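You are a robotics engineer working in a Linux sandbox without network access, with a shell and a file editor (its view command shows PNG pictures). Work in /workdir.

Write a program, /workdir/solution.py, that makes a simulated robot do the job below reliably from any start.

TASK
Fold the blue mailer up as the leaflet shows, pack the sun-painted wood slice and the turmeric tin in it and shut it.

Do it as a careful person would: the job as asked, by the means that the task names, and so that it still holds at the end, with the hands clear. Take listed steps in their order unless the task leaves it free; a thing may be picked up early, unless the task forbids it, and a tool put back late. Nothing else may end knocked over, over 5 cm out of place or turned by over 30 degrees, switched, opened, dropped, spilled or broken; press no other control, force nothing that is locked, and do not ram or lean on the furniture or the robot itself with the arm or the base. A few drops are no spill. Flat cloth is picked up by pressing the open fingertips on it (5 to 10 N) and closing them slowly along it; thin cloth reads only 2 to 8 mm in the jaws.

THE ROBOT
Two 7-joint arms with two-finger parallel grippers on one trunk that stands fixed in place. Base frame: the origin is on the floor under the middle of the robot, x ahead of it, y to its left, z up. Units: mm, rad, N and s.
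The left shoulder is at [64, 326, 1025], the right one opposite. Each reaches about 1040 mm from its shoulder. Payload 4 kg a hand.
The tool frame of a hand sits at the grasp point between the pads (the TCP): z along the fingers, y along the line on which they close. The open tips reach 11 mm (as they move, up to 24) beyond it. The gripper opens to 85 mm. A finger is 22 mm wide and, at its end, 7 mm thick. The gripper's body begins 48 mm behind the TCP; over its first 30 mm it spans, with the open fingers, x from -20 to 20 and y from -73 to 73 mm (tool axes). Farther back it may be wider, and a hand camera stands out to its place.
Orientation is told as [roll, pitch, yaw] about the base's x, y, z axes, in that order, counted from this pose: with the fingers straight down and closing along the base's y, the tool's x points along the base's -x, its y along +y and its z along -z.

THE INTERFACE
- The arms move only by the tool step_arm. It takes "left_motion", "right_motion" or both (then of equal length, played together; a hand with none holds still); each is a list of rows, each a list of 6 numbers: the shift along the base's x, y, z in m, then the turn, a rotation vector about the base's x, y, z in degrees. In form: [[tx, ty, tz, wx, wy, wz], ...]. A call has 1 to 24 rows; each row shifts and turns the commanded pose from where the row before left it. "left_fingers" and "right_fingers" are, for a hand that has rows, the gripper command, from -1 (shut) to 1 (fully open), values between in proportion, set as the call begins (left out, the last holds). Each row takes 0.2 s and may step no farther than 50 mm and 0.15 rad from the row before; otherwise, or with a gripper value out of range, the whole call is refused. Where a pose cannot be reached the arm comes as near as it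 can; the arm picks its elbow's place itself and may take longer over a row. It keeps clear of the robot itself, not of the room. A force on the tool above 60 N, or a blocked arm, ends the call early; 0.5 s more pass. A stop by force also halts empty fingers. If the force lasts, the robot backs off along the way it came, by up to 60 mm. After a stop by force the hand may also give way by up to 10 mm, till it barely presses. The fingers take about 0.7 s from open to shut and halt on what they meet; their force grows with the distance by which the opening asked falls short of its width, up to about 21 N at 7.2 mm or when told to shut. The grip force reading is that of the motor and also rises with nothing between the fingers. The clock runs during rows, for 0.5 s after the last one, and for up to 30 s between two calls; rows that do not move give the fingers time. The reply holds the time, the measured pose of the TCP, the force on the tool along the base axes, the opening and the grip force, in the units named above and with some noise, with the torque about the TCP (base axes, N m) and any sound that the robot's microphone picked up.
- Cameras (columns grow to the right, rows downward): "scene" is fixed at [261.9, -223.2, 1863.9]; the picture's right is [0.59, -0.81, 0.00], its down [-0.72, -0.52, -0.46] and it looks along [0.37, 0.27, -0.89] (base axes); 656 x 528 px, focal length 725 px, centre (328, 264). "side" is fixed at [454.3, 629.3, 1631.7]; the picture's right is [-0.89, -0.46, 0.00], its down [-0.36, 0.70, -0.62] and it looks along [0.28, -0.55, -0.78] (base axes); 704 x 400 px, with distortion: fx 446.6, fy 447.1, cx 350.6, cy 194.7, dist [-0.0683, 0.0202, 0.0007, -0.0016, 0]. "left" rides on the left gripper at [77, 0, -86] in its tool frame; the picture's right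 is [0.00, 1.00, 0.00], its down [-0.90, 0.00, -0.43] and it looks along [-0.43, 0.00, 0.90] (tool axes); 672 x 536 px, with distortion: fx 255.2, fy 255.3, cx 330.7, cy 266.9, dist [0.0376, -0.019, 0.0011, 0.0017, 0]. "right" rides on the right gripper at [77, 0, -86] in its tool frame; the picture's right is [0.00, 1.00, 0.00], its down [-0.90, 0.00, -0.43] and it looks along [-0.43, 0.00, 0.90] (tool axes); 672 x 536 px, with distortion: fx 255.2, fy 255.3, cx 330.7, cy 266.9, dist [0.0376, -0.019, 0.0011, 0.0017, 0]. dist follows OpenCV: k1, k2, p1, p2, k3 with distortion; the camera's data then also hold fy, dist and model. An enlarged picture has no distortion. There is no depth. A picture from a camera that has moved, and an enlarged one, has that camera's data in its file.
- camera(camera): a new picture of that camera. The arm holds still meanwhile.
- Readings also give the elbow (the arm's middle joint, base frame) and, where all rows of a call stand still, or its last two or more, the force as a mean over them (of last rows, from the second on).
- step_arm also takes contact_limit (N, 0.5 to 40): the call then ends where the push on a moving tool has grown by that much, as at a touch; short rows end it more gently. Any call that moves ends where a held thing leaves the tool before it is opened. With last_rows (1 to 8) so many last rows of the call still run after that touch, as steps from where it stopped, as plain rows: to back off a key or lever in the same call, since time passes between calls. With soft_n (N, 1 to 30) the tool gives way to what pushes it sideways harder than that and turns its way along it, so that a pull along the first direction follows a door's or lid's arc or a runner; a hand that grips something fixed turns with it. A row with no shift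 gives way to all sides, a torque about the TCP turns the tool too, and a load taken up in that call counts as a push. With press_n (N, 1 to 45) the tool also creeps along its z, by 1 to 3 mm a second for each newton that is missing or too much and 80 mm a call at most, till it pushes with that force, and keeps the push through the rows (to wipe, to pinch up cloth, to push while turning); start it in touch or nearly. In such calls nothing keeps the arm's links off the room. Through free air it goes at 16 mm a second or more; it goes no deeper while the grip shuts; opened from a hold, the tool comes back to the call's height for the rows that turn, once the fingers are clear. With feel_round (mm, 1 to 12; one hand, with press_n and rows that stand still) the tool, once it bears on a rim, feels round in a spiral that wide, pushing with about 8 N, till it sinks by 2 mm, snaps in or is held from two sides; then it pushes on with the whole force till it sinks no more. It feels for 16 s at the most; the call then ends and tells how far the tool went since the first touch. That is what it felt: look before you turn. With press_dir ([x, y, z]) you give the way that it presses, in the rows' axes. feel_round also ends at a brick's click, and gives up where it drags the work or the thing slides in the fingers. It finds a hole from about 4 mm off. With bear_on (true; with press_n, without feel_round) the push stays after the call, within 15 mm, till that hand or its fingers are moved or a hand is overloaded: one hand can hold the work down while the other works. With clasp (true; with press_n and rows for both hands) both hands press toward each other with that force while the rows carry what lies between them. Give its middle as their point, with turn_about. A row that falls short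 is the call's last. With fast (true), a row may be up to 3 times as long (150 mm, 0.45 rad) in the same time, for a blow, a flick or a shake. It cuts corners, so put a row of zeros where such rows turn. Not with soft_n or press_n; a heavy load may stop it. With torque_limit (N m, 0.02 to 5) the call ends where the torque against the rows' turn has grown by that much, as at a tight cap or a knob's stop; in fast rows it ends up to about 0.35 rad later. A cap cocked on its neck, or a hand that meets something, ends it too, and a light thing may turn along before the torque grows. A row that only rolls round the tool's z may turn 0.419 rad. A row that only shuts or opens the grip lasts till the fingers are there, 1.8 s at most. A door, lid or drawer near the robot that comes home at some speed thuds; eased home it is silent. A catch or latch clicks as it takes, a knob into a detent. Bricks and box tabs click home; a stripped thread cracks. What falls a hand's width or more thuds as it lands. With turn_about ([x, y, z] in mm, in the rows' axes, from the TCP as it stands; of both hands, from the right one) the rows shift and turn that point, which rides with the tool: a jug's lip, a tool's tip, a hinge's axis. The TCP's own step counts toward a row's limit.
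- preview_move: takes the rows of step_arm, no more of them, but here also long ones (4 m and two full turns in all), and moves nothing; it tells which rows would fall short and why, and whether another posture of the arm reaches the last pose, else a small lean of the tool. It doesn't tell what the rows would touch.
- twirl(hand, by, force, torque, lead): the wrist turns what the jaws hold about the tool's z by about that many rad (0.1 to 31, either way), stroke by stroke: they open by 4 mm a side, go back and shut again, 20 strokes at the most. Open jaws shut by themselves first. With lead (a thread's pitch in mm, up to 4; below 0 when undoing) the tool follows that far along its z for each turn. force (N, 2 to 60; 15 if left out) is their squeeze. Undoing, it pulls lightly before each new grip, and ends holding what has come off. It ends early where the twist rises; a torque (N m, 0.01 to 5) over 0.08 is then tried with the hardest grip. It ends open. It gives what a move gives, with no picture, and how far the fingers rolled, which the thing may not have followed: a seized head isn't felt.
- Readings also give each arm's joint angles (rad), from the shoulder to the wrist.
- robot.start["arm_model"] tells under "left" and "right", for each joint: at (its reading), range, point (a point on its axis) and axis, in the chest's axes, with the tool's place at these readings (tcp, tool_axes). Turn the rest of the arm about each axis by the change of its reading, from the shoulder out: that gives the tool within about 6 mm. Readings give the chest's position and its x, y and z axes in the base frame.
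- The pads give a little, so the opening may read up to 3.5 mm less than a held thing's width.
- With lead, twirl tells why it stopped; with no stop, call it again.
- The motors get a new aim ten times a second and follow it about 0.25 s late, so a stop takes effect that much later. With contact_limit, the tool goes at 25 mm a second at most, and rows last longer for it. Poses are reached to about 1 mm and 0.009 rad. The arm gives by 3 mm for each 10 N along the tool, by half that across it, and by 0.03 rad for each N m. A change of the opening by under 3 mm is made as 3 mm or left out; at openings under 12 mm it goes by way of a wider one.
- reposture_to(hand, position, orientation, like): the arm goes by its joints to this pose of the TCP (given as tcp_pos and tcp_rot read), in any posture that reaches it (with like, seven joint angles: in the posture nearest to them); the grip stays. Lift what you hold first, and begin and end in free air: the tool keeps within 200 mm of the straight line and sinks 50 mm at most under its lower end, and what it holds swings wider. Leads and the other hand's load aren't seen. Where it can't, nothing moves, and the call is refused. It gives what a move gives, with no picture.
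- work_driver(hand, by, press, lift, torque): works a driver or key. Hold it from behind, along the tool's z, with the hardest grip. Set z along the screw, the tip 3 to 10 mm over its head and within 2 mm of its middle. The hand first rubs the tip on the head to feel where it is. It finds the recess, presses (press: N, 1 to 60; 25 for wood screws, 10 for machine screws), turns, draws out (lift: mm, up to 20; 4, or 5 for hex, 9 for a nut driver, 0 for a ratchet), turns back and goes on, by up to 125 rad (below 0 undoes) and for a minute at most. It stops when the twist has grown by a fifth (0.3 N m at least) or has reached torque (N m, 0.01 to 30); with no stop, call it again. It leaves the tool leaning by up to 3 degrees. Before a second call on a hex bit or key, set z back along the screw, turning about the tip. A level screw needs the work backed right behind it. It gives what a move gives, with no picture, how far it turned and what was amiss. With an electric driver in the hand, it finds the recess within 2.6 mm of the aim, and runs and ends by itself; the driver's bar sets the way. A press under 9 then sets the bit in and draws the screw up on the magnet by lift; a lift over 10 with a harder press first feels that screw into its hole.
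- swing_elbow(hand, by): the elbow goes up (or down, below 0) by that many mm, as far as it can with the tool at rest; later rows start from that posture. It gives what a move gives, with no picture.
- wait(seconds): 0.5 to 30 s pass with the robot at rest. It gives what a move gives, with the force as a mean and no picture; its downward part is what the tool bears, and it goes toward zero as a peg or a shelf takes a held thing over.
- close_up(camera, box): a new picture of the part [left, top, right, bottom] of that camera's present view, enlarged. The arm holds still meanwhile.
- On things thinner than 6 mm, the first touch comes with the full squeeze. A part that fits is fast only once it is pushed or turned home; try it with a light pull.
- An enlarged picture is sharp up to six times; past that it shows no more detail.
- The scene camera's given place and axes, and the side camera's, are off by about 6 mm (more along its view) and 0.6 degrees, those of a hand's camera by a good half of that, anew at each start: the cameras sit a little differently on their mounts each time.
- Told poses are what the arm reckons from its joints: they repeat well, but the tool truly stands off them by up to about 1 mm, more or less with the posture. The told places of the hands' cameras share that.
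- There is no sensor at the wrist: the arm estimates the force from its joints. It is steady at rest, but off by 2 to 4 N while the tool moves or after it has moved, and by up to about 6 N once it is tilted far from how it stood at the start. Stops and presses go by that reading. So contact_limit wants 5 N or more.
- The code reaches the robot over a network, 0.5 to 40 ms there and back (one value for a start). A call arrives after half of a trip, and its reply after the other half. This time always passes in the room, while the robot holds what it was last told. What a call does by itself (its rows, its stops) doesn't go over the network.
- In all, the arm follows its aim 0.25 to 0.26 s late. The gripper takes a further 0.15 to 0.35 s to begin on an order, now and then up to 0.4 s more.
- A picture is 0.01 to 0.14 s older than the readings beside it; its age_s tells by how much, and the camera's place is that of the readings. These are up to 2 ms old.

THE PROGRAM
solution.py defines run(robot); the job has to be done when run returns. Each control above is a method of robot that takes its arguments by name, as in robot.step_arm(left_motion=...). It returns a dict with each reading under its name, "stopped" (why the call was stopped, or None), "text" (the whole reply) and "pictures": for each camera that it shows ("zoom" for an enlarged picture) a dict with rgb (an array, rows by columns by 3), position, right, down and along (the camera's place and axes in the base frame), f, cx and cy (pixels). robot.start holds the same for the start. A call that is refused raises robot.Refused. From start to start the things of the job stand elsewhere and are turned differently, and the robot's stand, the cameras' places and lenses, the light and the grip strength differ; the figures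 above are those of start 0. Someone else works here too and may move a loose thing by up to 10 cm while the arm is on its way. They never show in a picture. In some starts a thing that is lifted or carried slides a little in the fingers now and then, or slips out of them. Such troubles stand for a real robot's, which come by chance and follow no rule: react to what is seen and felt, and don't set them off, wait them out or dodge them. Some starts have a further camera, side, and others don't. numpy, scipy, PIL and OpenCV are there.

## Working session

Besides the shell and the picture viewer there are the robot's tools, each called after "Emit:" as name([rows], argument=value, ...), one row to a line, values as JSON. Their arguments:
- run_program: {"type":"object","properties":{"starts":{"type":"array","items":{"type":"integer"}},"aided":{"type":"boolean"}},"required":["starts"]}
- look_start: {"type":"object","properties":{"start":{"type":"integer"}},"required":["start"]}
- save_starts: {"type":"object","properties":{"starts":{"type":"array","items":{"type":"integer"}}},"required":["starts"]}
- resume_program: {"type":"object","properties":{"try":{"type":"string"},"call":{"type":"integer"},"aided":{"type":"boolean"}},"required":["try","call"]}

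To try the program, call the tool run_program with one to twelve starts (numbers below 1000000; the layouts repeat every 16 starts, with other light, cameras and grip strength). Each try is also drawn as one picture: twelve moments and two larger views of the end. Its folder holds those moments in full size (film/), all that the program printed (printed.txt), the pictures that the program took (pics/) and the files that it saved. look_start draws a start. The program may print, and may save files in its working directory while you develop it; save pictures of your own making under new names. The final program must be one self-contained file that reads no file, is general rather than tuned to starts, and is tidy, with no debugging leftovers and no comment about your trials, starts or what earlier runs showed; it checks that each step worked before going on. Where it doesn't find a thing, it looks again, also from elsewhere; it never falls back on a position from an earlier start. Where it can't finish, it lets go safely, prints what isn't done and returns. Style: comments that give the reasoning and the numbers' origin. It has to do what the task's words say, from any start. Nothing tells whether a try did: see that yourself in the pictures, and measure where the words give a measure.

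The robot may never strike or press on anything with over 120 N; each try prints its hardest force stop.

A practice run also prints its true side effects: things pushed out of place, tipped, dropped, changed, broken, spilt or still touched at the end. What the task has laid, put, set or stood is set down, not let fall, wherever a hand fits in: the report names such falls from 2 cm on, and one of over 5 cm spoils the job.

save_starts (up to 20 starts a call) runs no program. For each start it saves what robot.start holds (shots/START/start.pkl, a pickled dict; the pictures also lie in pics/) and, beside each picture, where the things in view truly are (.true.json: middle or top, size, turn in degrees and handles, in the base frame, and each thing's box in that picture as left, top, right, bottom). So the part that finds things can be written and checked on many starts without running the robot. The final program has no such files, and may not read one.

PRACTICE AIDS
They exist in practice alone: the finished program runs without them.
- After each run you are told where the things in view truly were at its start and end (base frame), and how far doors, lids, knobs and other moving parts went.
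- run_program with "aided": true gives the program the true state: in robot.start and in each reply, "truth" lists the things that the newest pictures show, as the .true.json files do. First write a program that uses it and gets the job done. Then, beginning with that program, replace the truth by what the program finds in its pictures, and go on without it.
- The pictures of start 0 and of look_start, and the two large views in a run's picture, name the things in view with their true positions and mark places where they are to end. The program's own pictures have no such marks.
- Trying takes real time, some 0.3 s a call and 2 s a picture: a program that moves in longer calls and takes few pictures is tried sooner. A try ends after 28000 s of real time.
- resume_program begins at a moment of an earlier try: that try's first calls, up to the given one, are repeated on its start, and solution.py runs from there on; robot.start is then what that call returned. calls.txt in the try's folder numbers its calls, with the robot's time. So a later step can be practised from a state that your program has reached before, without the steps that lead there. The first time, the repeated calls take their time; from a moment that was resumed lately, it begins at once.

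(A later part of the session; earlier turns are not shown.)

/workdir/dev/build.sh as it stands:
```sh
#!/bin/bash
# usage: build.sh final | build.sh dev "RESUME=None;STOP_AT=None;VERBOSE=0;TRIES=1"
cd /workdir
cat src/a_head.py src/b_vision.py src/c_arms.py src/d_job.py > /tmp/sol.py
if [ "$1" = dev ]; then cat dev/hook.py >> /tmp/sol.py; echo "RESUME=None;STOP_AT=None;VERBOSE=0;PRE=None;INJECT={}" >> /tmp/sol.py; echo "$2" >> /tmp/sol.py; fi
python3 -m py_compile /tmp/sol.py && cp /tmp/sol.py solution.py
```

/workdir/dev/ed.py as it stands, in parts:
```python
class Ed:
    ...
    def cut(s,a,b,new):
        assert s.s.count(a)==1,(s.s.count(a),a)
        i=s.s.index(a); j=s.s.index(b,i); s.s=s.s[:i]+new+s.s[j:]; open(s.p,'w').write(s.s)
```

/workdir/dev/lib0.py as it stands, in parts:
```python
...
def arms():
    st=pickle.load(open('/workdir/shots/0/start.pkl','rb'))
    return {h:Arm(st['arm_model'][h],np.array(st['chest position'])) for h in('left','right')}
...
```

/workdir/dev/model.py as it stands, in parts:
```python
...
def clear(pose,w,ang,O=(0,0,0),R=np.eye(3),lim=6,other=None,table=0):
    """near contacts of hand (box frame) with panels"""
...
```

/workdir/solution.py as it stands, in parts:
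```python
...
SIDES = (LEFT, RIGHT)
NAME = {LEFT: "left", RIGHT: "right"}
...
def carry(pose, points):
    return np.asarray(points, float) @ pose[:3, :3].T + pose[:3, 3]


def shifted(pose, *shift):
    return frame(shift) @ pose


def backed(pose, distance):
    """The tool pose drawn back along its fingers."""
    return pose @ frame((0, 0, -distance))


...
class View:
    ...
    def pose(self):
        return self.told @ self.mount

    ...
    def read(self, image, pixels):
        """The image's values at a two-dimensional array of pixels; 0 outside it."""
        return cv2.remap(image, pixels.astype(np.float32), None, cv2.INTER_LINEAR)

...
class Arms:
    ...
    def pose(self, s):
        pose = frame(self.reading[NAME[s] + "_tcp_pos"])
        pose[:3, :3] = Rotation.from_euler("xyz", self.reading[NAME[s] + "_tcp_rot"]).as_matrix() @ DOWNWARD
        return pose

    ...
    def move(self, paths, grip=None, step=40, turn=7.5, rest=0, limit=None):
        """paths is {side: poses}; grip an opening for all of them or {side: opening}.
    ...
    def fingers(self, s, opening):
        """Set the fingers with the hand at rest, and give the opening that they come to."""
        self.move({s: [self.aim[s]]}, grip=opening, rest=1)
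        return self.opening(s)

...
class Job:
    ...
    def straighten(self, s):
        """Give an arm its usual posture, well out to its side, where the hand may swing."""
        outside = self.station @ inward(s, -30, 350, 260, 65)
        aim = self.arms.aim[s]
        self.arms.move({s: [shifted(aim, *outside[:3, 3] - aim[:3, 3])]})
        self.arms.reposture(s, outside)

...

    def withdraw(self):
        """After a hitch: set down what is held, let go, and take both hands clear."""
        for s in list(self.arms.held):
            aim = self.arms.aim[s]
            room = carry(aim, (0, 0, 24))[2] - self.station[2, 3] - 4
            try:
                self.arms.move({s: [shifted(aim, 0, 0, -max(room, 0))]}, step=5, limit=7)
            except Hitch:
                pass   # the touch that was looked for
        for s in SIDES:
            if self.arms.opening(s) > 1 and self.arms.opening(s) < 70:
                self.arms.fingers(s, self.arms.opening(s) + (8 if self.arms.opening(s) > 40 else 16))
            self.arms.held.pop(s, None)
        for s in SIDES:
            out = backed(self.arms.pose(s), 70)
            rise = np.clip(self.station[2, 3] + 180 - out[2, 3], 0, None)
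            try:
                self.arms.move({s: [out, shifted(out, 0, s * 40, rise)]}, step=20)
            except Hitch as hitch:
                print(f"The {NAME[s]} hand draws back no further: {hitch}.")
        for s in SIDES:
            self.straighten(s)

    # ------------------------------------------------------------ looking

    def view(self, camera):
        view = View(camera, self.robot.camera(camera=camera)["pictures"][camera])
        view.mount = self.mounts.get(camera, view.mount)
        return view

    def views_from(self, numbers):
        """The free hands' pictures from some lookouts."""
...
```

```bash
cd /workdir && sed -n 331,630p src/d_job.py
```

```text
    def scoop_front(self):
        """Hold the floor down, lift the overhanging wall on a fingertip and shut the fingers on it."""
        press = inward(LEFT, 0, 45, CARD, 60, (-11, 0, tip_reach(68)))
        under = shifted(scoop(0, 58), 0, 0, -3)
        self.go_both({LEFT: [shifted(press, 0, 0, 90), shifted(press, 0, 0, 8)],
                      RIGHT: [shifted(front_pinch(70), 0, 0, 60), shifted(under, -28, 0, 28)]},
                     grip={LEFT: 68, RIGHT: 58})
        self.bear_down(LEFT, press, 20)
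        self.go(RIGHT, shifted(under, -28, 0, 0), under, step=8)
        self.go(RIGHT, *[scoop(angle, 58) for angle in sweep(0, 48, 4)], rest=1)
        self.go(RIGHT, front_pinch(48), grip=0, step=6, rest=2)
        self.folds["front"] = 48
        self.arms.take(RIGHT, CARD, "the front wall")
        self.go(LEFT, shifted(press, 0, 0, 10), step=5)
        self.go(LEFT, shifted(press, 0, 105, 120))

    def pinch(self, s, pose, what, opening=40, clear=45, ahead=0):
        """Come in along the fingers, the last `clear` mm by feel, and shut them on one layer of card.

        The way begins `ahead` mm further to the front."""
        self.go(s, shifted(backed(pose, 90), -ahead, 0, 0), grip=opening)
        self.go(s, shifted(backed(pose, clear), -ahead / 2, 0, 0), backed(pose, clear), step=20)
        self.go(s, pose, step=5, limit=12)
        self.arms.take(s, CARD, what)

    def fold_front(self):
        """A crease rests about 60 degrees short of where it was bent to, so bend it to 150.

        The pinch gets to 138 before its knuckle meets the floor; a fingertip does the rest."""
        if self.folds["front"] < 30:
            self.slide_to_edge()
            self.scoop_front()
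        else:
            self.pinch(RIGHT, front_pinch(self.folds["front"]), "the front wall")
        self.go(LEFT, shifted(on_front_edge(138), 0, 110, 100), grip=0)
        self.go(RIGHT, *[front_pinch(angle) for angle in sweep(self.folds["front"], 138, 4)], rest=1)
        self.folds["front"] = 80
        self.go(LEFT, shifted(on_front_edge(138), 0, 0, 10))
        self.go(LEFT, on_front_edge(138), on_front_edge(141), step=3, rest=1)
        self.arms.fingers(RIGHT, 13)
        self.go(RIGHT, shifted(front_pinch(138), 15, -50, 13), shifted(front_pinch(120), 0, -90, 50), step=15)
        self.go(LEFT, *[on_front_edge(angle) for angle in sweep(141, 156, 3)], rest=1)
        self.insist(LEFT, on_front_edge(156), 3)
        self.go(LEFT, on_front_edge(140), on_front_edge(125), shifted(on_front_edge(110), -10, 0, 25), step=20)
        self.go(LEFT, shifted(on_front_edge(110), -10, 80, 70))
        # The ears bend outward a little where they meet the floor.
        self.folds.update({f"{NAME[s]} front ear": -12 for s in SIDES})
        self.confirm({"front": 88}, 10)

    def fold_back(self):
        """Lift the blank by its front wall, so that a finger gets under the back wall; then bend
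        that wall to 150 like the front one."""
        self.pinch(RIGHT, front_pinch(self.folds["front"]), "the front wall")
        self.go(RIGHT, front_pinch(70), shifted(front_pinch(55), 0, 0, 6), step=8)
        # Turned by 26 degrees, the back wall's left end comes 35 mm within the left arm's reach.
        ground = self.box = self.station @ frame((5, 0, 0), (0, 0, 26))
        self.go(RIGHT, shifted(front_pinch(55), 0, 0, 6), shifted(front_pinch(35), 0, 0, 25), step=10, turn=3.5, rest=1)

        def tipped(tilt, height):
            return frame((0, 0, height)) @ about((-HALF_U, 0, 0), (0, -tilt, 0))

        # Under the blank's weight the front crease opens to about 50 degrees.
        self.box, self.folds["front"] = ground @ tipped(15, 25), 50
        self.look(aloft=True)
        angle = self.folds["back"]
        self.pinch(LEFT, back_pinch(angle), "the back wall")
        self.box, self.folds["front"] = ground, 74
        self.arms.fingers(RIGHT, 50)
        self.go(RIGHT, shifted(front_pinch(35), -40, 0, 55), shifted(front_pinch(70), 0, -170, 130), step=20)
        # Stand it on the front crease, which the table then holds while the back wall turns.
        # Turned back to 20 degrees, the left wrist stays clear of its shoulder to the bend's end.
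        self.box = self.station @ frame((5, 0, 0), (0, 0, 20))
        self.go(LEFT, tipped(30, 4) @ back_pinch(angle), step=8, turn=3.5, rest=1)
        self.go(LEFT, *[tipped(tilt, tilt / 10) @ back_pinch(max(angle, (30 - tilt) * 1.7))
                        for tilt in sweep(30, 0, 2.5)], rest=1)
        self.go(LEFT, *[back_pinch(a) for a in sweep(max(angle, 51), 138, 4)], rest=1)
        self.folds["back"] = 75
        self.go(RIGHT, *[shifted(on_back(138), *way) for way in ((20, -150, 120), (20, 0, 60), (5, 0, 8))], grip=0)
        self.go(RIGHT, on_back(138), on_back(141), step=3, rest=1)
        self.arms.fingers(LEFT, 13)
        self.go(LEFT, backed(back_pinch(138), 60), step=15)
        press = inward(LEFT, 0, 180, CARD, 60, (-11, 0, tip_reach(68)))
        self.go(LEFT, shifted(back_pinch(120), 0, 100, 50), shifted(press, 0, 10, 50))
        self.go(LEFT, shifted(press, 0, 0, 10), grip=68)
        self.bear_down(LEFT, press, 15)
        self.go(RIGHT, *[on_back(a) for a in sweep(141, 157, 3)], rest=1)
        self.insist(RIGHT, on_back(157), 2)
        # Let the wall up slowly, leaning the hand out sideways before the lid meets its camera.
        self.go(RIGHT, on_back(140), on_back(125, 60, 30, 45), on_back(110, 50, 50, 65), on_back(90, 45, 60, 65),
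                shifted(on_back(90, 45, 60, 65), 6, -10, 0), shifted(on_back(90, 45, 60, 35), 6, -110, 30), step=20)
        self.go(LEFT, shifted(press, 0, 0, 30), shifted(press, 0, 40, 100))
        self.folds.update({f"{NAME[s]} back ear": -9 for s in SIDES}, lid=1)
        self.confirm({"back": 85}, 10)

    # ------------------------------------------------------------ ears, sides, wings and tuck

    def hold(self, s, grip=holding):
        """Have one hand hold the front wall upright, with the mailer square on its station."""
        if s in self.arms.held:
            return
        if -s in self.arms.held:
            self.let_go(-s)
            self.look()
        self.pinch(s, grip(s, self.folds["front"]), "the front wall", 30, 38, 60)
        self.go(s, grip(s, 90), step=8)
        self.box, self.folds["front"] = self.station, 90
        self.go(s, grip(s, 90), step=8, turn=3.5, rest=1)
        self.look()

    def fold_flap(self, s, k, name, crease, low, high, give=0):
        """Fold an ear or a wing flat against its wall; from there it springs back to square.

        low and high are the hand's height and pitch for the first push and for the squeeze, and
        give is how far the wall yields to the push.  The shut hand pushes, as an open finger
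        curls when it is pushed on its back."""
        def at(inside, past, level, opening=0):
            return inward(s, k * (HALF_U - inside), crease - past, *level, (0, 0, tip_reach(opening)))

        between = (vec(*low) + high) / 2
        self.go(s, shifted(at(-36, -90, low), 0, 0, 10), grip=0)
        self.go(s, at(-36, -37, low), at(8, -37, low), at(20 + give, -26, low), step=12)
        self.go(s, at(22 + give, -16, between), at(19 + give, -10, high), step=6)
        self.arms.fingers(s, 36)
        # The inner finger pushes the flap on, 27 mm from its crease; the outer one passes behind
        # the wall, with room for that to lean.
        self.go(s, at(3, -8, high, 48), grip=48, step=6, rest=1)
        self.go(s, at(3, 15, high, 48), at(2, 28, high, 48), step=8)
        self.go(s, at(2, 28, high), grip=0, step=3, rest=4)
        squeezed = self.arms.opening(s)
        # The outer pad stays on the wall, which the flap's spring would otherwise lever outward.
        self.go(s, at(12, 28, high, 24), grip=24, step=3, rest=3)
        self.go(s, at(12, -20, high, 24), step=8)
        self.go(s, at(12, -90, high, 24))
        # Wall and flap together read 6 to 8 mm, the wall alone 3.
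        if not 4.5 < squeezed < 11:
            raise Hitch(f"the {name} and its wall were squeezed to {squeezed} mm")
        self.confirm({name: 91}, 25)

    def fold_ear(self, s, k):
        self.hold(-s)
        # Low down, the wall does not lean in and dig the ear into the side flap.
        self.fold_flap(s, k, f"{NAME[s]} {END[k]} ear", EAR_V, (17, 30), (30, 18))

    def square_back(self):
        """Nudge the back wall upright: leaning out, it lifts its ears, and they prop a side open."""
        behind = shifted(on_back(self.folds["back"], 45, 60, 45), 12, 0, 0)
        self.go(RIGHT, shifted(behind, 10, -110, 40), behind, grip=0, step=25)
        self.go(RIGHT, on_back(93, 45, 60, 45), step=4, rest=1)
        self.go(RIGHT, behind, shifted(behind, 10, -110, 40), step=25)
        self.folds["back"] = 86

    def raise_side(self, s):
        """Get under a flat side flap and push it up to about 70 degrees."""
        self.go(s, rolling(s, 240, 110, 45), rolling(s, 232, 14, 35), grip=0)
        # The holder tips the mailer by 8 degrees, which lifts the flap's end 40 mm.
        level = self.arms.aim[-s]
        tip = self.box @ about((0, -s * HALF_V, 0), (s * 8, 0, 0)) @ np.linalg.inv(self.box)
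        self.arms.move({-s: [tip @ level]}, step=8, turn=3, rest=1)
        # Should the mailer have sagged in the holder's grip, the finger meets the flap's edge.
        self.go(s, rolling(s, 190, 14, 35), step=5, limit=7)
        self.arms.move({s: [self.box @ rolling(s, 187, 35, 30)], -s: [level]}, step=6, turn=3, rest=1)
        self.go(s, *[rolling(s, v, z, 30) for v, z in ((170, 62), (145, 66), (117, 62))], step=8)
        self.arms.fingers(s, 50)

    def roll_side(self, s):
        """Raise the outer wall, roll the inner one over the ears and click its tab into the floor."""
        self.hold(-s)
        clicks = self.clicks_before.setdefault(s, self.arms.clicks)
        if s == RIGHT and self.folds["back"] < 84:
            self.square_back()
        if self.folds[NAME[s] + " outer"] < 15:
            self.raise_side(s)
        else:   # it has been rolled before and stands curled: the open jaws go round it
            self.go(s, rolling(s, 240, 110, 45, 75), rolling(s, 232, 16, 35, 75), grip=75)
            self.go(s, *[rolling(s, v, z, 30, 75) for v, z in ((130, 20), (103, 30), (88, 40))], step=8)
        # The outer pad keeps the wall upright while the other one wraps the flap over it.
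        self.go(s, rolling(s, 86, 42, 30, 50), grip=50, step=6)
        self.go(s, *[rolling(s, 84.5, 42, pitch, 50) for pitch in sweep(30, 90, 6)], rest=1)
        for z, opening in ((31, 36), (20, 28)):
            self.go(s, rolling(s, 84.5, z, 90, opening), grip=opening, step=6, rest=3)
        # Only with the tips near the floor does the inner wall's foot slide home; rocking the
        # shut fingers then walks it down into the slot, by about 3 degrees of the top a time.
        self.go(s, rolling(s, 84.5, 12, 90, 28), step=6)
        self.go(s, rolling(s, 84.5, 12, 90, 14), grip=0, step=6, rest=4)
        for _ in range(7):
            self.go(s, *[rolling(s, 84.5, 10, pitch, 12) for pitch in (80, 90)], turn=2, rest=1)
            if self.arms.clicks > clicks:
                break
        self.go(s, rolling(s, 92.5, 14, 90, 26), grip=26, rest=3)
        # A push of 15 N on the wall's top, 64 mm up, levels it and brings the ears' walls upright.
        self.go(s, rolling(s, 92.5, 80, 90, 26))
        self.go(s, rolling(s, 78, 73, 90), grip=0, rest=3)
        self.go(s, rolling(s, 78, 56, 90), step=3, rest=2)
        self.go(s, rolling(s, 78, 90, 90), rolling(s, 190, 140, 90))
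        self.folds["back"] = 89
        self.confirm(dict.fromkeys(side_creases(s), 90), 15)
        if self.arms.clicks == clicks:
            raise Hitch(f"the {NAME[s]} side's tab does not click home")
        self.locked.update(["front", "back"] + side_creases(s) + ear_creases(s))
        self.folds.update(dict.fromkeys(self.locked, 89.5))

    def fold_tuck(self):
        """Bent to 115 the flap rests near 57, and the spring left in it later keeps the lid shut."""
        self.hold(RIGHT)
        lid, start = self.folds["lid"] + self.folds["back"] - 90, self.folds["tuck"]
        # The hand turns over by way of its camera facing the lid; the other way lies the wrist's limit.
        self.go(LEFT, *[shifted(backed(tuck_pinch(lid, angle), 90), 0, 70, 0) for angle in (90, start)])
        self.pinch(LEFT, tuck_pinch(lid, start), "the tuck flap", 34)
        self.go(LEFT, *[tuck_pinch(0, angle) for angle in sweep(start, 115, 7)], rest=1)
        self.go(LEFT, *[tuck_pinch(0, angle) for angle in sweep(115, 57, 7)])
        self.arms.fingers(LEFT, 24)
        self.go(LEFT, backed(tuck_pinch(0, 57), 70), shifted(tuck_pinch(0, 57), 0, 140, 0), step=20)
        self.confirm({"tuck": 57}, 15)

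    def fold_wing(self, s):
        self.hold(-s, holding if s == LEFT else holding_steeply)
        self.fold_flap(s, BACK, NAME[s] + " wing", WING_V, (112, 10), (112, 10), give=5)

    def press_rim(self):
        """Hold the box down by the top of its left wall, 6 mm outside the way of the lid's edge.

        Gives the way off it."""
        rim = inward(LEFT, 0, 79, WALL + 3, 6, (-11, 0, tip_reach(68)))
        self.go(LEFT, shifted(rim, 0, 70, 40), shifted(rim, 0, 0, 10), grip=68)
        self.go(LEFT, rim, shifted(rim, 0, 0, -12), step=4, rest=1)   # 12 mm of give are 18 N
        return [shifted(rim, 0, 0, 6), shifted(rim, 0, 70, 30)]

    def shut(self):
        """The tuck's tip clears the front wall only if it is bent to 104 with the lid at 59."""
        for s in list(self.arms.held):
            self.let_go(s)
            self.look()
        if self.folds["lid"] < 66:
            off_rim = self.press_rim()
            start = max(self.folds["lid"], 0)
            way = [(start, 60)] + [(lid, tuck) for lid, tuck in (
                (10, 68), (30, 72), (43, 88), (50, 110), (54, 115), (60, 114), (66, 111)) if lid > start or tuck > 100]
            first = astride(*way[0], 40)
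            self.go(RIGHT, shifted(first, 0, -130, 60), shifted(first, 0, 0, 60), shifted(first, 0, 0, 20), grip=40)
            self.go(RIGHT, *[astride(lid, tuck, 40) for lid, tuck in way], on_lid(70, 12, 40), step=6, rest=1)
            self.go(LEFT, *off_rim, step=10)
        else:
            self.go(RIGHT, shifted(on_lid(70, 12, 40), 0, 0, 60), grip=40)
        home = on_lid(90, 5, 40)
        self.go(RIGHT, on_lid(80, 5, 40), home, shifted(home, 0, 0, -4), step=4, rest=1, limit=15)
        self.go(RIGHT, shifted(home, 0, 0, 15), step=5)
        self.go(RIGHT, shifted(home, 0, 0, 80))
        self.confirm({"lid": 91, "tuck": 88}, 9)

    # ------------------------------------------------------------ all in order

    def steps(self):
        """What is to be done, how, and the creases that it bends."""
        return [
            ("finding the mailer and the things", self.survey, (), None),
            ("making room round the blank", self.make_room, (), []),
            ("folding the front wall", self.fold_front, (), ["front"]),
            ("folding the back wall", self.fold_back, (), ["front", "back"]),
            *[(f"folding the {name}", self.fold_ear, (s, k), [END[k], name])
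              for s in SIDES for k, name in zip((FRONT, BACK), ear_creases(s))],
            ("rolling the right side", self.roll_side, (RIGHT,), side_creases(RIGHT)),
            ("rolling the left side", self.roll_side, (LEFT,), side_creases(LEFT)),
            ("packing the wood slice", self.pack, (SLICE,), []),
            ("packing the turmeric tin", self.pack, (TIN,), []),
            ("folding the tuck flap", self.fold_tuck, (), ["lid", "tuck"]),
            ("folding the left wing", self.fold_wing, (LEFT,), ["lid", "left wing"]),
            ("folding the right wing", self.fold_wing, (RIGHT,), ["lid", "right wing"]),
            ("shutting the lid", self.shut, (), ["lid", "tuck"])]

    def attempt(self, title, action, arguments, creases):
        """Do a step; after a hitch take the hands away, see how things stand and do it again."""
        for number in range(TRIES):
            try:
                if number:
                    self.withdraw()
                    if creases is not None:
                        self.look(unsure=creases)
                action(*arguments)
                return True
            except Hitch as hitch:
                print(f"While {title}: {hitch}.")
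        return False


def run(robot):
    job = Job(robot)
    steps = job.steps()
    for number, step in enumerate(steps):
        if not job.attempt(*step):
            print("Not done: " + ", ".join(title for title, *_ in steps[number:]) + ".")
            try:
                job.withdraw()
            except Hitch as hitch:
                print(f"The hands are not quite clear: {hitch}.")
            return
    print("The mailer is folded, packed and shut.")
```

```bash
cd /workdir && cat dev/hook.py; cat dev/lg.sh; cat dev/ed.py
```

```text
# ================= DEV HOOKS =================
import pickle, sys, time, traceback, zlib
np.set_printoptions(precision=1,suppress=True,linewidth=200)
TN={'front':'front wall','back':'back wall','lid':'lid','tuck':'tuck flap'}
for _s in('left','right'):
    TN.update({_s+' front ear':_s+' front ear',_s+' back ear':_s+' back ear',_s+' outer':_s+' outer wall',_s+' top':_s+' wall top',_s+' inner':_s+' inner wall',_s+' wing':_s+' lid wing'})
SH=lambda n:''.join(w[0] for w in n.split()) if ' ' in n else n
class Spy:
    def __init__(s,r,n0=0):
        s.r=r; s.start=r.start; s.Refused=r.Refused; s.n=n0; s.truth=r.start.get('truth'); s.log=open('log.txt','w'); s.pics=[]; s.clock=0
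    def __getattr__(s,k):
        def f(**a):
            out=getattr(s.r,k)(**a); s.n+=1
            s.truth=out.get('truth') or s.truth
            if k in('camera','close_up'): s.pics.append((a['camera'],out['pictures'][a['camera'] if k=='camera' else 'zoom'])); s.log.write(f'[{s.n}] {k} {a["camera"]}\n'); return out
            s.clock=out['clock']
            fr=[x for x in traceback.extract_stack() if x.name not in('f','move','go','go_both','fingers','take','reposture','bear_down','insist')][-1]
            l=f'[{s.n}] {out["clock"]:.0f}s {fr.name}:{fr.lineno}'
            for sd in SIDES:
                h=NAME[sd]
                if h+'_motion' in a or a.get('hand')==h:
                    d=np.array(out[h+'_tcp_pos'])-s.job.arms.aim[sd][:3,3]
                    l+=f' {h[0]} d={d} F={np.round(out[h+"_contact_force"]).astype(int)} w={out[h+"_grip_width"]} q={np.array(out[h+"_joint angles"])[[3,4,5,6]]}'
            l+=' '+s.ts()+' '+' '.join(x[:230] for x in out['text'].split('\n') if 'reach' in x or 'heard' in x or 'clear' in x)+(' STOP '+out['stopped'][:260] if out['stopped'] else '')
            s.log.write(l+'\n'); s.log.flush()
            return out
        return f
    def T(s): return {t['name'].replace('blue mailer ',''):t for t in s.truth or []}
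    def ts(s):
        T=s.T(); m=T.get('blue mailer'); o=''
        if m: o=f"| box={m['centre'][0]:.0f},{m['centre'][1]:.0f},{m['yaw']+90:.0f}"+(f",tilt{m['tilt']}" if m.get('tilt') else '')
        last=getattr(s,'_last',{}) if '_last' in s.__dict__ else {}
        for n,t in TN.items():
            if t in T and abs(T[t]['now']-last.get(n,0))>1.5: o+=f" {SH(n)}={T[t]['now']:.0f}"; last[n]=T[t]['now']
        for n in('sun-painted wood slice','turmeric tin'):
            if n in T and np.linalg.norm(np.array(T[n]['centre'])-last.get(n,0))>2: o+=f" {n[-5:]}={np.array(T[n]['centre']).astype(int)}"; last[n]=np.array(T[n]['centre'])
        s._last=last
        return o
def _yaw(T): return np.degrees(np.arctan2(T[1,0],T[0,0]))
_fit=fit_mailer
def fit_mailer(views,pose,folds,ps,fs,mounts=None):
    out=_fit(views,pose,folds,ps,fs,mounts); r=SPY; T=r.T(); m=T.get('blue mailer'); P,F,q=out
    l=f'[{r.n}] FIT q={q:.2f} {P[:3,3]} {_yaw(P):.1f}'+(f" err={P[:2,3]-m['centre'][:2]} {_yaw(P)-m['yaw']-90:.1f}" if m else '')+' '+' '.join(f"{SH(n)}={F[n]:.0f}"+(f"({T[TN[n]]['now']:.0f})" if TN[n] in T and abs(T[TN[n]]['now']-F[n])>3 else '') for n in fs)
    r.log.write(l+'\n')
    if VERBOSE: print(l)
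    pickle.dump(dict(pics=r.pics[-len(views):],mounts=r.job.mounts,prior=(r.job.box,r.job.folds),start=(pose,folds),slack=(ps,fs),out=out,truth=r.truth),open(f'fit{r.n:03d}.pkl','wb'))
    return out
_ft=find_thing
def find_thing(view,name,plane,reach):
    out=_ft(view,name,plane,reach); r=SPY; t=r.T().get('turmeric tin' if name==TIN else 'sun-painted wood slice')
    r.log.write(f'[{r.n}] THING {name} {view.camera} r={reach} {out} true={t and t["centre"]}\n')
    return out
_run=run
_attempt=Job.attempt
def run(robot):
    global SPY
    n0=RESUME[1] if RESUME else 0
    SPY=spy=Spy(robot,n0); t0=time.time()
    init=Job.__init__; steps=Job.steps; first=[0]
    def _init(job,r):
        init(job,r); spy.job=job
        if RESUME:
            st=pickle.load(open(f'/workdir/runs/{RESUME[0]}/state{RESUME[-1]:03d}.pkl','rb'))
            job.__dict__.update(st['job']); first[0]=st['title']; job.arms.clicks=st.get('clicks',0)
            if len(RESUME)==2: job.arms.aim=st['aim']; job.arms.held=st['held']; job.arms.reading=st['reading']
            if PRE: exec(PRE,globals(),{'job':job})
    def _steps(job):
        S=steps(job); names=[s[0] for s in S]
        if RESUME: S=S[names.index(first[0]):]
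        if STOP_AT: S=S[:[s[0] for s in S].index(STOP_AT)]
        return S
    def attempt(job,title,*a):
        rd={k:v for k,v in job.arms.reading.items() if k not in('pictures','truth')}
        pickle.dump(dict(title=title,job={k:v for k,v in job.__dict__.items() if k not in('robot','arms')},aim=job.arms.aim,held=job.arms.held,reading=rd,clicks=job.arms.clicks),open(f'state{spy.n:03d}.pkl','wb'))
        spy.log.write(f'==== [{spy.n}] {title} real={time.time()-t0:.0f}\n')
        if VERBOSE: print(f'== [{spy.n}] {title}')
        n=[v for k,v in INJECT.items() if k in title]
        bomb[0]=int(rng.integers(n[0][1],n[0][2])) if n and rng.random()<n[0][0] else -1
        return _attempt(job,title,*a)
    bomb=[-1]; rng=np.random.default_rng(0 if RESUME else zlib.crc32(np.asarray(robot.start['pictures']['scene']['rgb']).tobytes())); rest_of=Arms.rest_of
    def _rest_of(arms,*a):
        out=rest_of(arms,*a); bomb[0]-=1
        if bomb[0]==0: spy.log.write(f'[{spy.n}] INJECT\n'); raise Hitch(f'INJECTED {spy.n}')
        return out
    Arms.rest_of=_rest_of
    Job.__init__=_init; Job.steps=_steps; Job.attempt=attempt
    _run(spy); spy.log.write(f'END real={time.time()-t0:.0f}\n'); spy.log.close()
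#!/bin/bash
# lg.sh RUNNO [from] [to] : compact log
f=$(ls -d /workdir/runs/$(printf %03d ${1%_*})_start$(echo $1 | grep -q _ && echo ${1#*_} || echo "*"))/log.txt
awk -v a=${2:-0} -v b=${3:-99999} '{ if (match($0,/\[[0-9]+\]/)) n=substr($0,RSTART+1,RLENGTH-2)+0; if (n>=a && n<=b) print }' $f | grep -vE "^\[[0-9]+\] camera" | { [ -n "$Q" ] && cat || sed -E 's/ q=\[[^]]*\]//g'; } | sed -E 's/ +/ /g; s/\[ /[/g; s/ \]/]/g; s/; the commanded pose.*//; s/ [0-9]+s / /' | cut -c1-${W:-200}
class Ed:
    def __init__(s,f): s.p='/workdir/src/'+{'a':'a_head','b':'b_vision','c':'c_arms','d':'d_job'}[f]+'.py'; s.s=open(s.p).read()
    def rep(s,a,b):
        assert s.s.count(a)==1,(s.s.count(a),a)
        s.s=s.s.replace(a,b); open(s.p,'w').write(s.s)
    def cut(s,a,b,new):
        assert s.s.count(a)==1,(s.s.count(a),a)
        i=s.s.index(a); j=s.s.index(b,i); s.s=s.s[:i]+new+s.s[j:]; open(s.p,'w').write(s.s)
```

```bash
cd /workdir && W=210 dev/lg.sh 43_22 208 232; echo ------; W=210 dev/lg.sh 43_25 84 102
```

```text
[208] raise_side:1093 r d=[-0.2 -0.5 0.3] F=[-2 -2 1] w=0.0 | box=582,-1,0 
[209] raise_side:1097 l d=[0.2 -0.3 -0.2] F=[-1 -1 1] w=2.9 | box=582,0,0,tilt8 lo=7 
[210] raise_side:1099 r d=[-0.6 0.2 0.5] F=[-2 -2 1] w=0.0 | box=582,0,0,tilt8 
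[211] raise_side:1100 l d=[0.6 0.4 0.4] F=[-2 1 3] w=2.9 r d=[-0.8 0. 0.4] F=[-2 -1 0] w=0.0 | box=582,-1,0,tilt1 lo=1 ro=18 rt=7 ri=6 
[212] raise_side:1101 r d=[-1. -0.2 0.9] F=[-2 -1 2] w=0.0 | box=583,-1,0,tilt1 ro=66 rt=3 ri=2 
[213] raise_side:1102 r d=[-1.2 -0.7 0.5] F=[-2 0 1] w=49.9 | box=582,-2,0,tilt1 ro=77 
[214] roll_side:1116 r d=[-0.1 -1.6 1.4] F=[-2 -5 3] w=51.6 | box=583,1,0,tilt1 rfe=94 ro=91 rt=32 ri=11 
[215] roll_side:1117 r d=[-0.6 0.1 1.1] F=[-1 -1 3] w=50.4 | box=583,-1,0 rt=90 ri=26 
[216] roll_side:1119 r d=[-0.8 -0.6 0.7] F=[0 -1 1] w=36.0 | box=582,-1,0 rfe=91 rbe=90 rt=92 ri=48 
[217] roll_side:1119 r d=[-0.9 -0.6 2.1] F=[0 -1 2] w=26.4 | box=582,0,0 ri=64 STOP stopped in row 3 (right hand): the held thing left the tool
[217] INJECT
[218] withdraw:694 l d=[0.9 0.2 42.5] F=[-1 1 0] w=2.9 | box=583,0,0 STOP stopped in row 3 (left hand): the force on the tool changed by as much as was asked
[219] withdraw:699 l d=[-0.1 0.1 0.1] F=[-1 1 0] w=18.8 | box=583,0,0 front=88 rt=94 
[220] withdraw:699 r d=[0.3 0. 0.5] F=[1 0 2] w=42.4 | box=583,-2,0 ro=88 rt=92 ri=54 
[221] withdraw:705 l d=[-0.2 0.3 0.3] F=[-3 1 1] w=18.8 | box=582,-4,0 
[222] withdraw:705 r d=[-0.1 0. -0.5] F=[0 -2 1] w=42.4 | box=460,-41,23,tilt79 front=83 rfe=88 rbe=86 ro=52 rt=53 ri=34 
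[223] straighten:666 l d=[0. -0.7 -0.4] F=[-2 1 0] w=18.8 | box=460,-41,23,tilt79 back=79 
[224] straighten:667 l d=[0.1 0.3 0.2] F=[-1 2 2] w=18.8 | box=460,-41,23,tilt79 
[225] straighten:666 r d=[0.7 -0.4 -0.4] F=[1 0 1] w=42.4 | box=460,-41,23,tilt79 
[226] straighten:667 r d=[0.3 -0.2 0.3] F=[0 0 0] w=42.4 | box=460,-41,23,tilt79 
[227] stand_by:678 l d=[-0.1 -0.5 -0.6] F=[-2 0 0] w=84.8 r d=[-0.8 0.8 -0.3] F=[-2 -1 0] w=85.2 | box=460,-41,23,tilt79 
[230] stand_by:678 l d=[-0.4 0.7 0.1] F=[-1 0 0] w=84.8 r d=[0.5 0.1 -0.4] F=[-1 0 1] w=85.2 | box=460,-41,23,tilt79 
[232] FIT q=0.06 [588.9 6.4 740.8] -0.9 err=[128.9 47.4] -23.9 front=83 back=88 lid=-1 lfe=88 lbe=86(90) rfe=89 rbe=91(86) ro=5(52) rt=2(53) ri=2(34)
[232] FIT q=0.10 [590.8 5.5 740.8] -2.3 err=[130.8 46.5] -25.3 front=79(83) back=94 lid=-1 lfe=88 lbe=86(90) rfe=90 rbe=91(86) ro=100(52) rt=30(53) ri=2(34)
[232] FIT q=0.04 [521.7 -30.5 740.8] -38.5 err=[61.7 10.5] -61.5 front=85 back=87 lid=-1 lfe=88 lbe=86(90) rfe=89 rbe=91(86) ro=-0(52) rt=-0(53) ri=-0(34)
[232] FIT q=0.07 [526.8 -26.7 740.8] -38.4 err=[66.8 14.3] -61.4 front=82 back=89 lid=2 lfe=88 lbe=86(90) rfe=89 rbe=91(86) ro=98(52) rt=8(53) ri=-2(34)
------
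[84] pinch:963 l d=[0.6 0. 1.] F=[-3 -2 3] w=2.9 | box=584,0,26,tilt16 
[85] fold_back:1007 r d=[0.6 0.6 -0.] F=[-3 -3 -1] w=50.6 | box=584,0,26,tilt17 front=70 
[86] fold_back:1008 r d=[0.5 0.1 0.9] F=[-1 -1 -1] w=50.6 | box=585,0,27,tilt17 
[87] fold_back:1012 l d=[0.3 -0.1 0.3] F=[-1 -1 0] w=2.9 | box=580,-4,21,tilt30 front=72 lfe=-13 
[88] fold_back:1013 l d=[-0.2 0.1 0.9] F=[-2 -2 4] w=3.2 | box=586,-1,20 front=76 back=50 lfe=-10 
[89] fold_back:1015 l d=[0.6 0.3 2.8] F=[-1 1 7] w=3.2 | box=588,0,19,tilt1 back=136 
[89] INJECT
[90] withdraw:694 l d=[0.6 0.7 25.3] F=[-3 1 6] w=3.2 | box=588,1,20,tilt1 STOP stopped in row 3 (left hand): the force on the tool changed by as much as was asked
[91] withdraw:699 l d=[-0.2 0. 0.2] F=[-2 1 3] w=19.2 | box=586,0,21 back=125 
[92] withdraw:699 r d=[0.1 0.5 0.5] F=[0 -2 -1] w=58.2 | box=586,0,21 
[93] withdraw:705 l d=[-1.2 -1.5 -1.6] F=[-1 2 0] w=19.2 | box=567,98,30,tilt42 back=72 
[94] withdraw:705 r d=[0.1 -0.7 0.3] F=[0 0 -1] w=58.2 | box=567,98,30,tilt42 
[95] straighten:666 l d=[-0.4 -1.6 -1.8] F=[-3 -1 2] w=18.9 | box=624,176,23,tilt67 back=67 rfe=-10 
[96] straighten:667 l d=[-0.2 -0.4 -0.8] F=[0 1 1] w=18.9 | box=624,176,23,tilt67 
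[97] straighten:666 r d=[-0.4 0.4 0.6] F=[-1 -1 -3] w=58.2 | box=624,176,23,tilt67 
[98] straighten:667 r d=[-0.2 -0.3 0.1] F=[-3 0 -1] w=58.2 | box=624,176,23,tilt67 
[99] stand_by:678 l d=[0. 0.3 0.8] F=[0 -2 2] w=85.1 r d=[-0.2 0.3 -0.8] F=[-1 -1 -1] w=85.1 | box=624,176,23,tilt67 
[102] stand_by:678 l d=[0.3 0.3 0.4] F=[-1 1 0] w=85.1 r d=[0.3 0.4 -0.] F=[0 -2 0] w=85.1 | box=624,176,23,tilt67 
```

```bash
cd /workdir && cat > /tmp/e1.py <<'EOF'
exec(open('dev/ed.py').read())
d=Ed('d')
d.cut('    def withdraw(self):','    # ------------------------------------------------------------ looking','''    def set_down(self, s):
        """Lower a hand till what it holds, or its tips, are on the table."""
        aim = self.arms.aim[s]
        room = carry(aim, (0, 0, 24))[2] - self.station[2, 3] - 4
        try:
            self.arms.move({s: [shifted(aim, 0, 0, -max(room, 0))]}, step=5, limit=7)
        except Hitch:
            pass   # the touch that was looked for

    def withdraw(self):
        """After a hitch: set down what is held, let go, and take both hands clear.

        A hand that holds goes last, as sprung card clings to the other one's fingers."""
        for s in sorted(SIDES, key=lambda side: side in self.arms.held):
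            if s in self.arms.held:
                self.set_down(s)
            opening = self.arms.opening(s)
            if 1 < opening < 70:   # in the box there is room for only 8 mm more round a thing
                self.arms.fingers(s, opening + (8 if opening > 40 else 16))
            self.arms.held.pop(s, None)
            out = backed(self.arms.pose(s), 70)
            rise = max(self.station[2, 3] + 180 - out[2, 3], 0)
            try:
                self.arms.move({s: [out, shifted(out, 0, s * 40, rise)]}, step=20)
            except Hitch as hitch:
                print(f"The {NAME[s]} hand draws back no further: {hitch}.")
        for s in SIDES:
            self.straighten(s)

''')
EOF
python3 /tmp/e1.py; dev/build.sh final; awk 'length>110{print FILENAME":"FNR": "length}' src/*.py; python3 -m pyflakes solution.py 2>&1 | head
```

```text
src/a_head.py:109: 113
src/b_vision.py:15: 112
src/b_vision.py:153: 112
src/d_job.py:135: 112
src/d_job.py:293: 112
src/d_job.py:302: 111
src/d_job.py:380: 111
src/d_job.py:393: 120
src/d_job.py:414: 115
src/d_job.py:425: 113
src/d_job.py:426: 116
src/d_job.py:573: 119
src/d_job.py:575: 116
python3.13: No module named pyflakes
```

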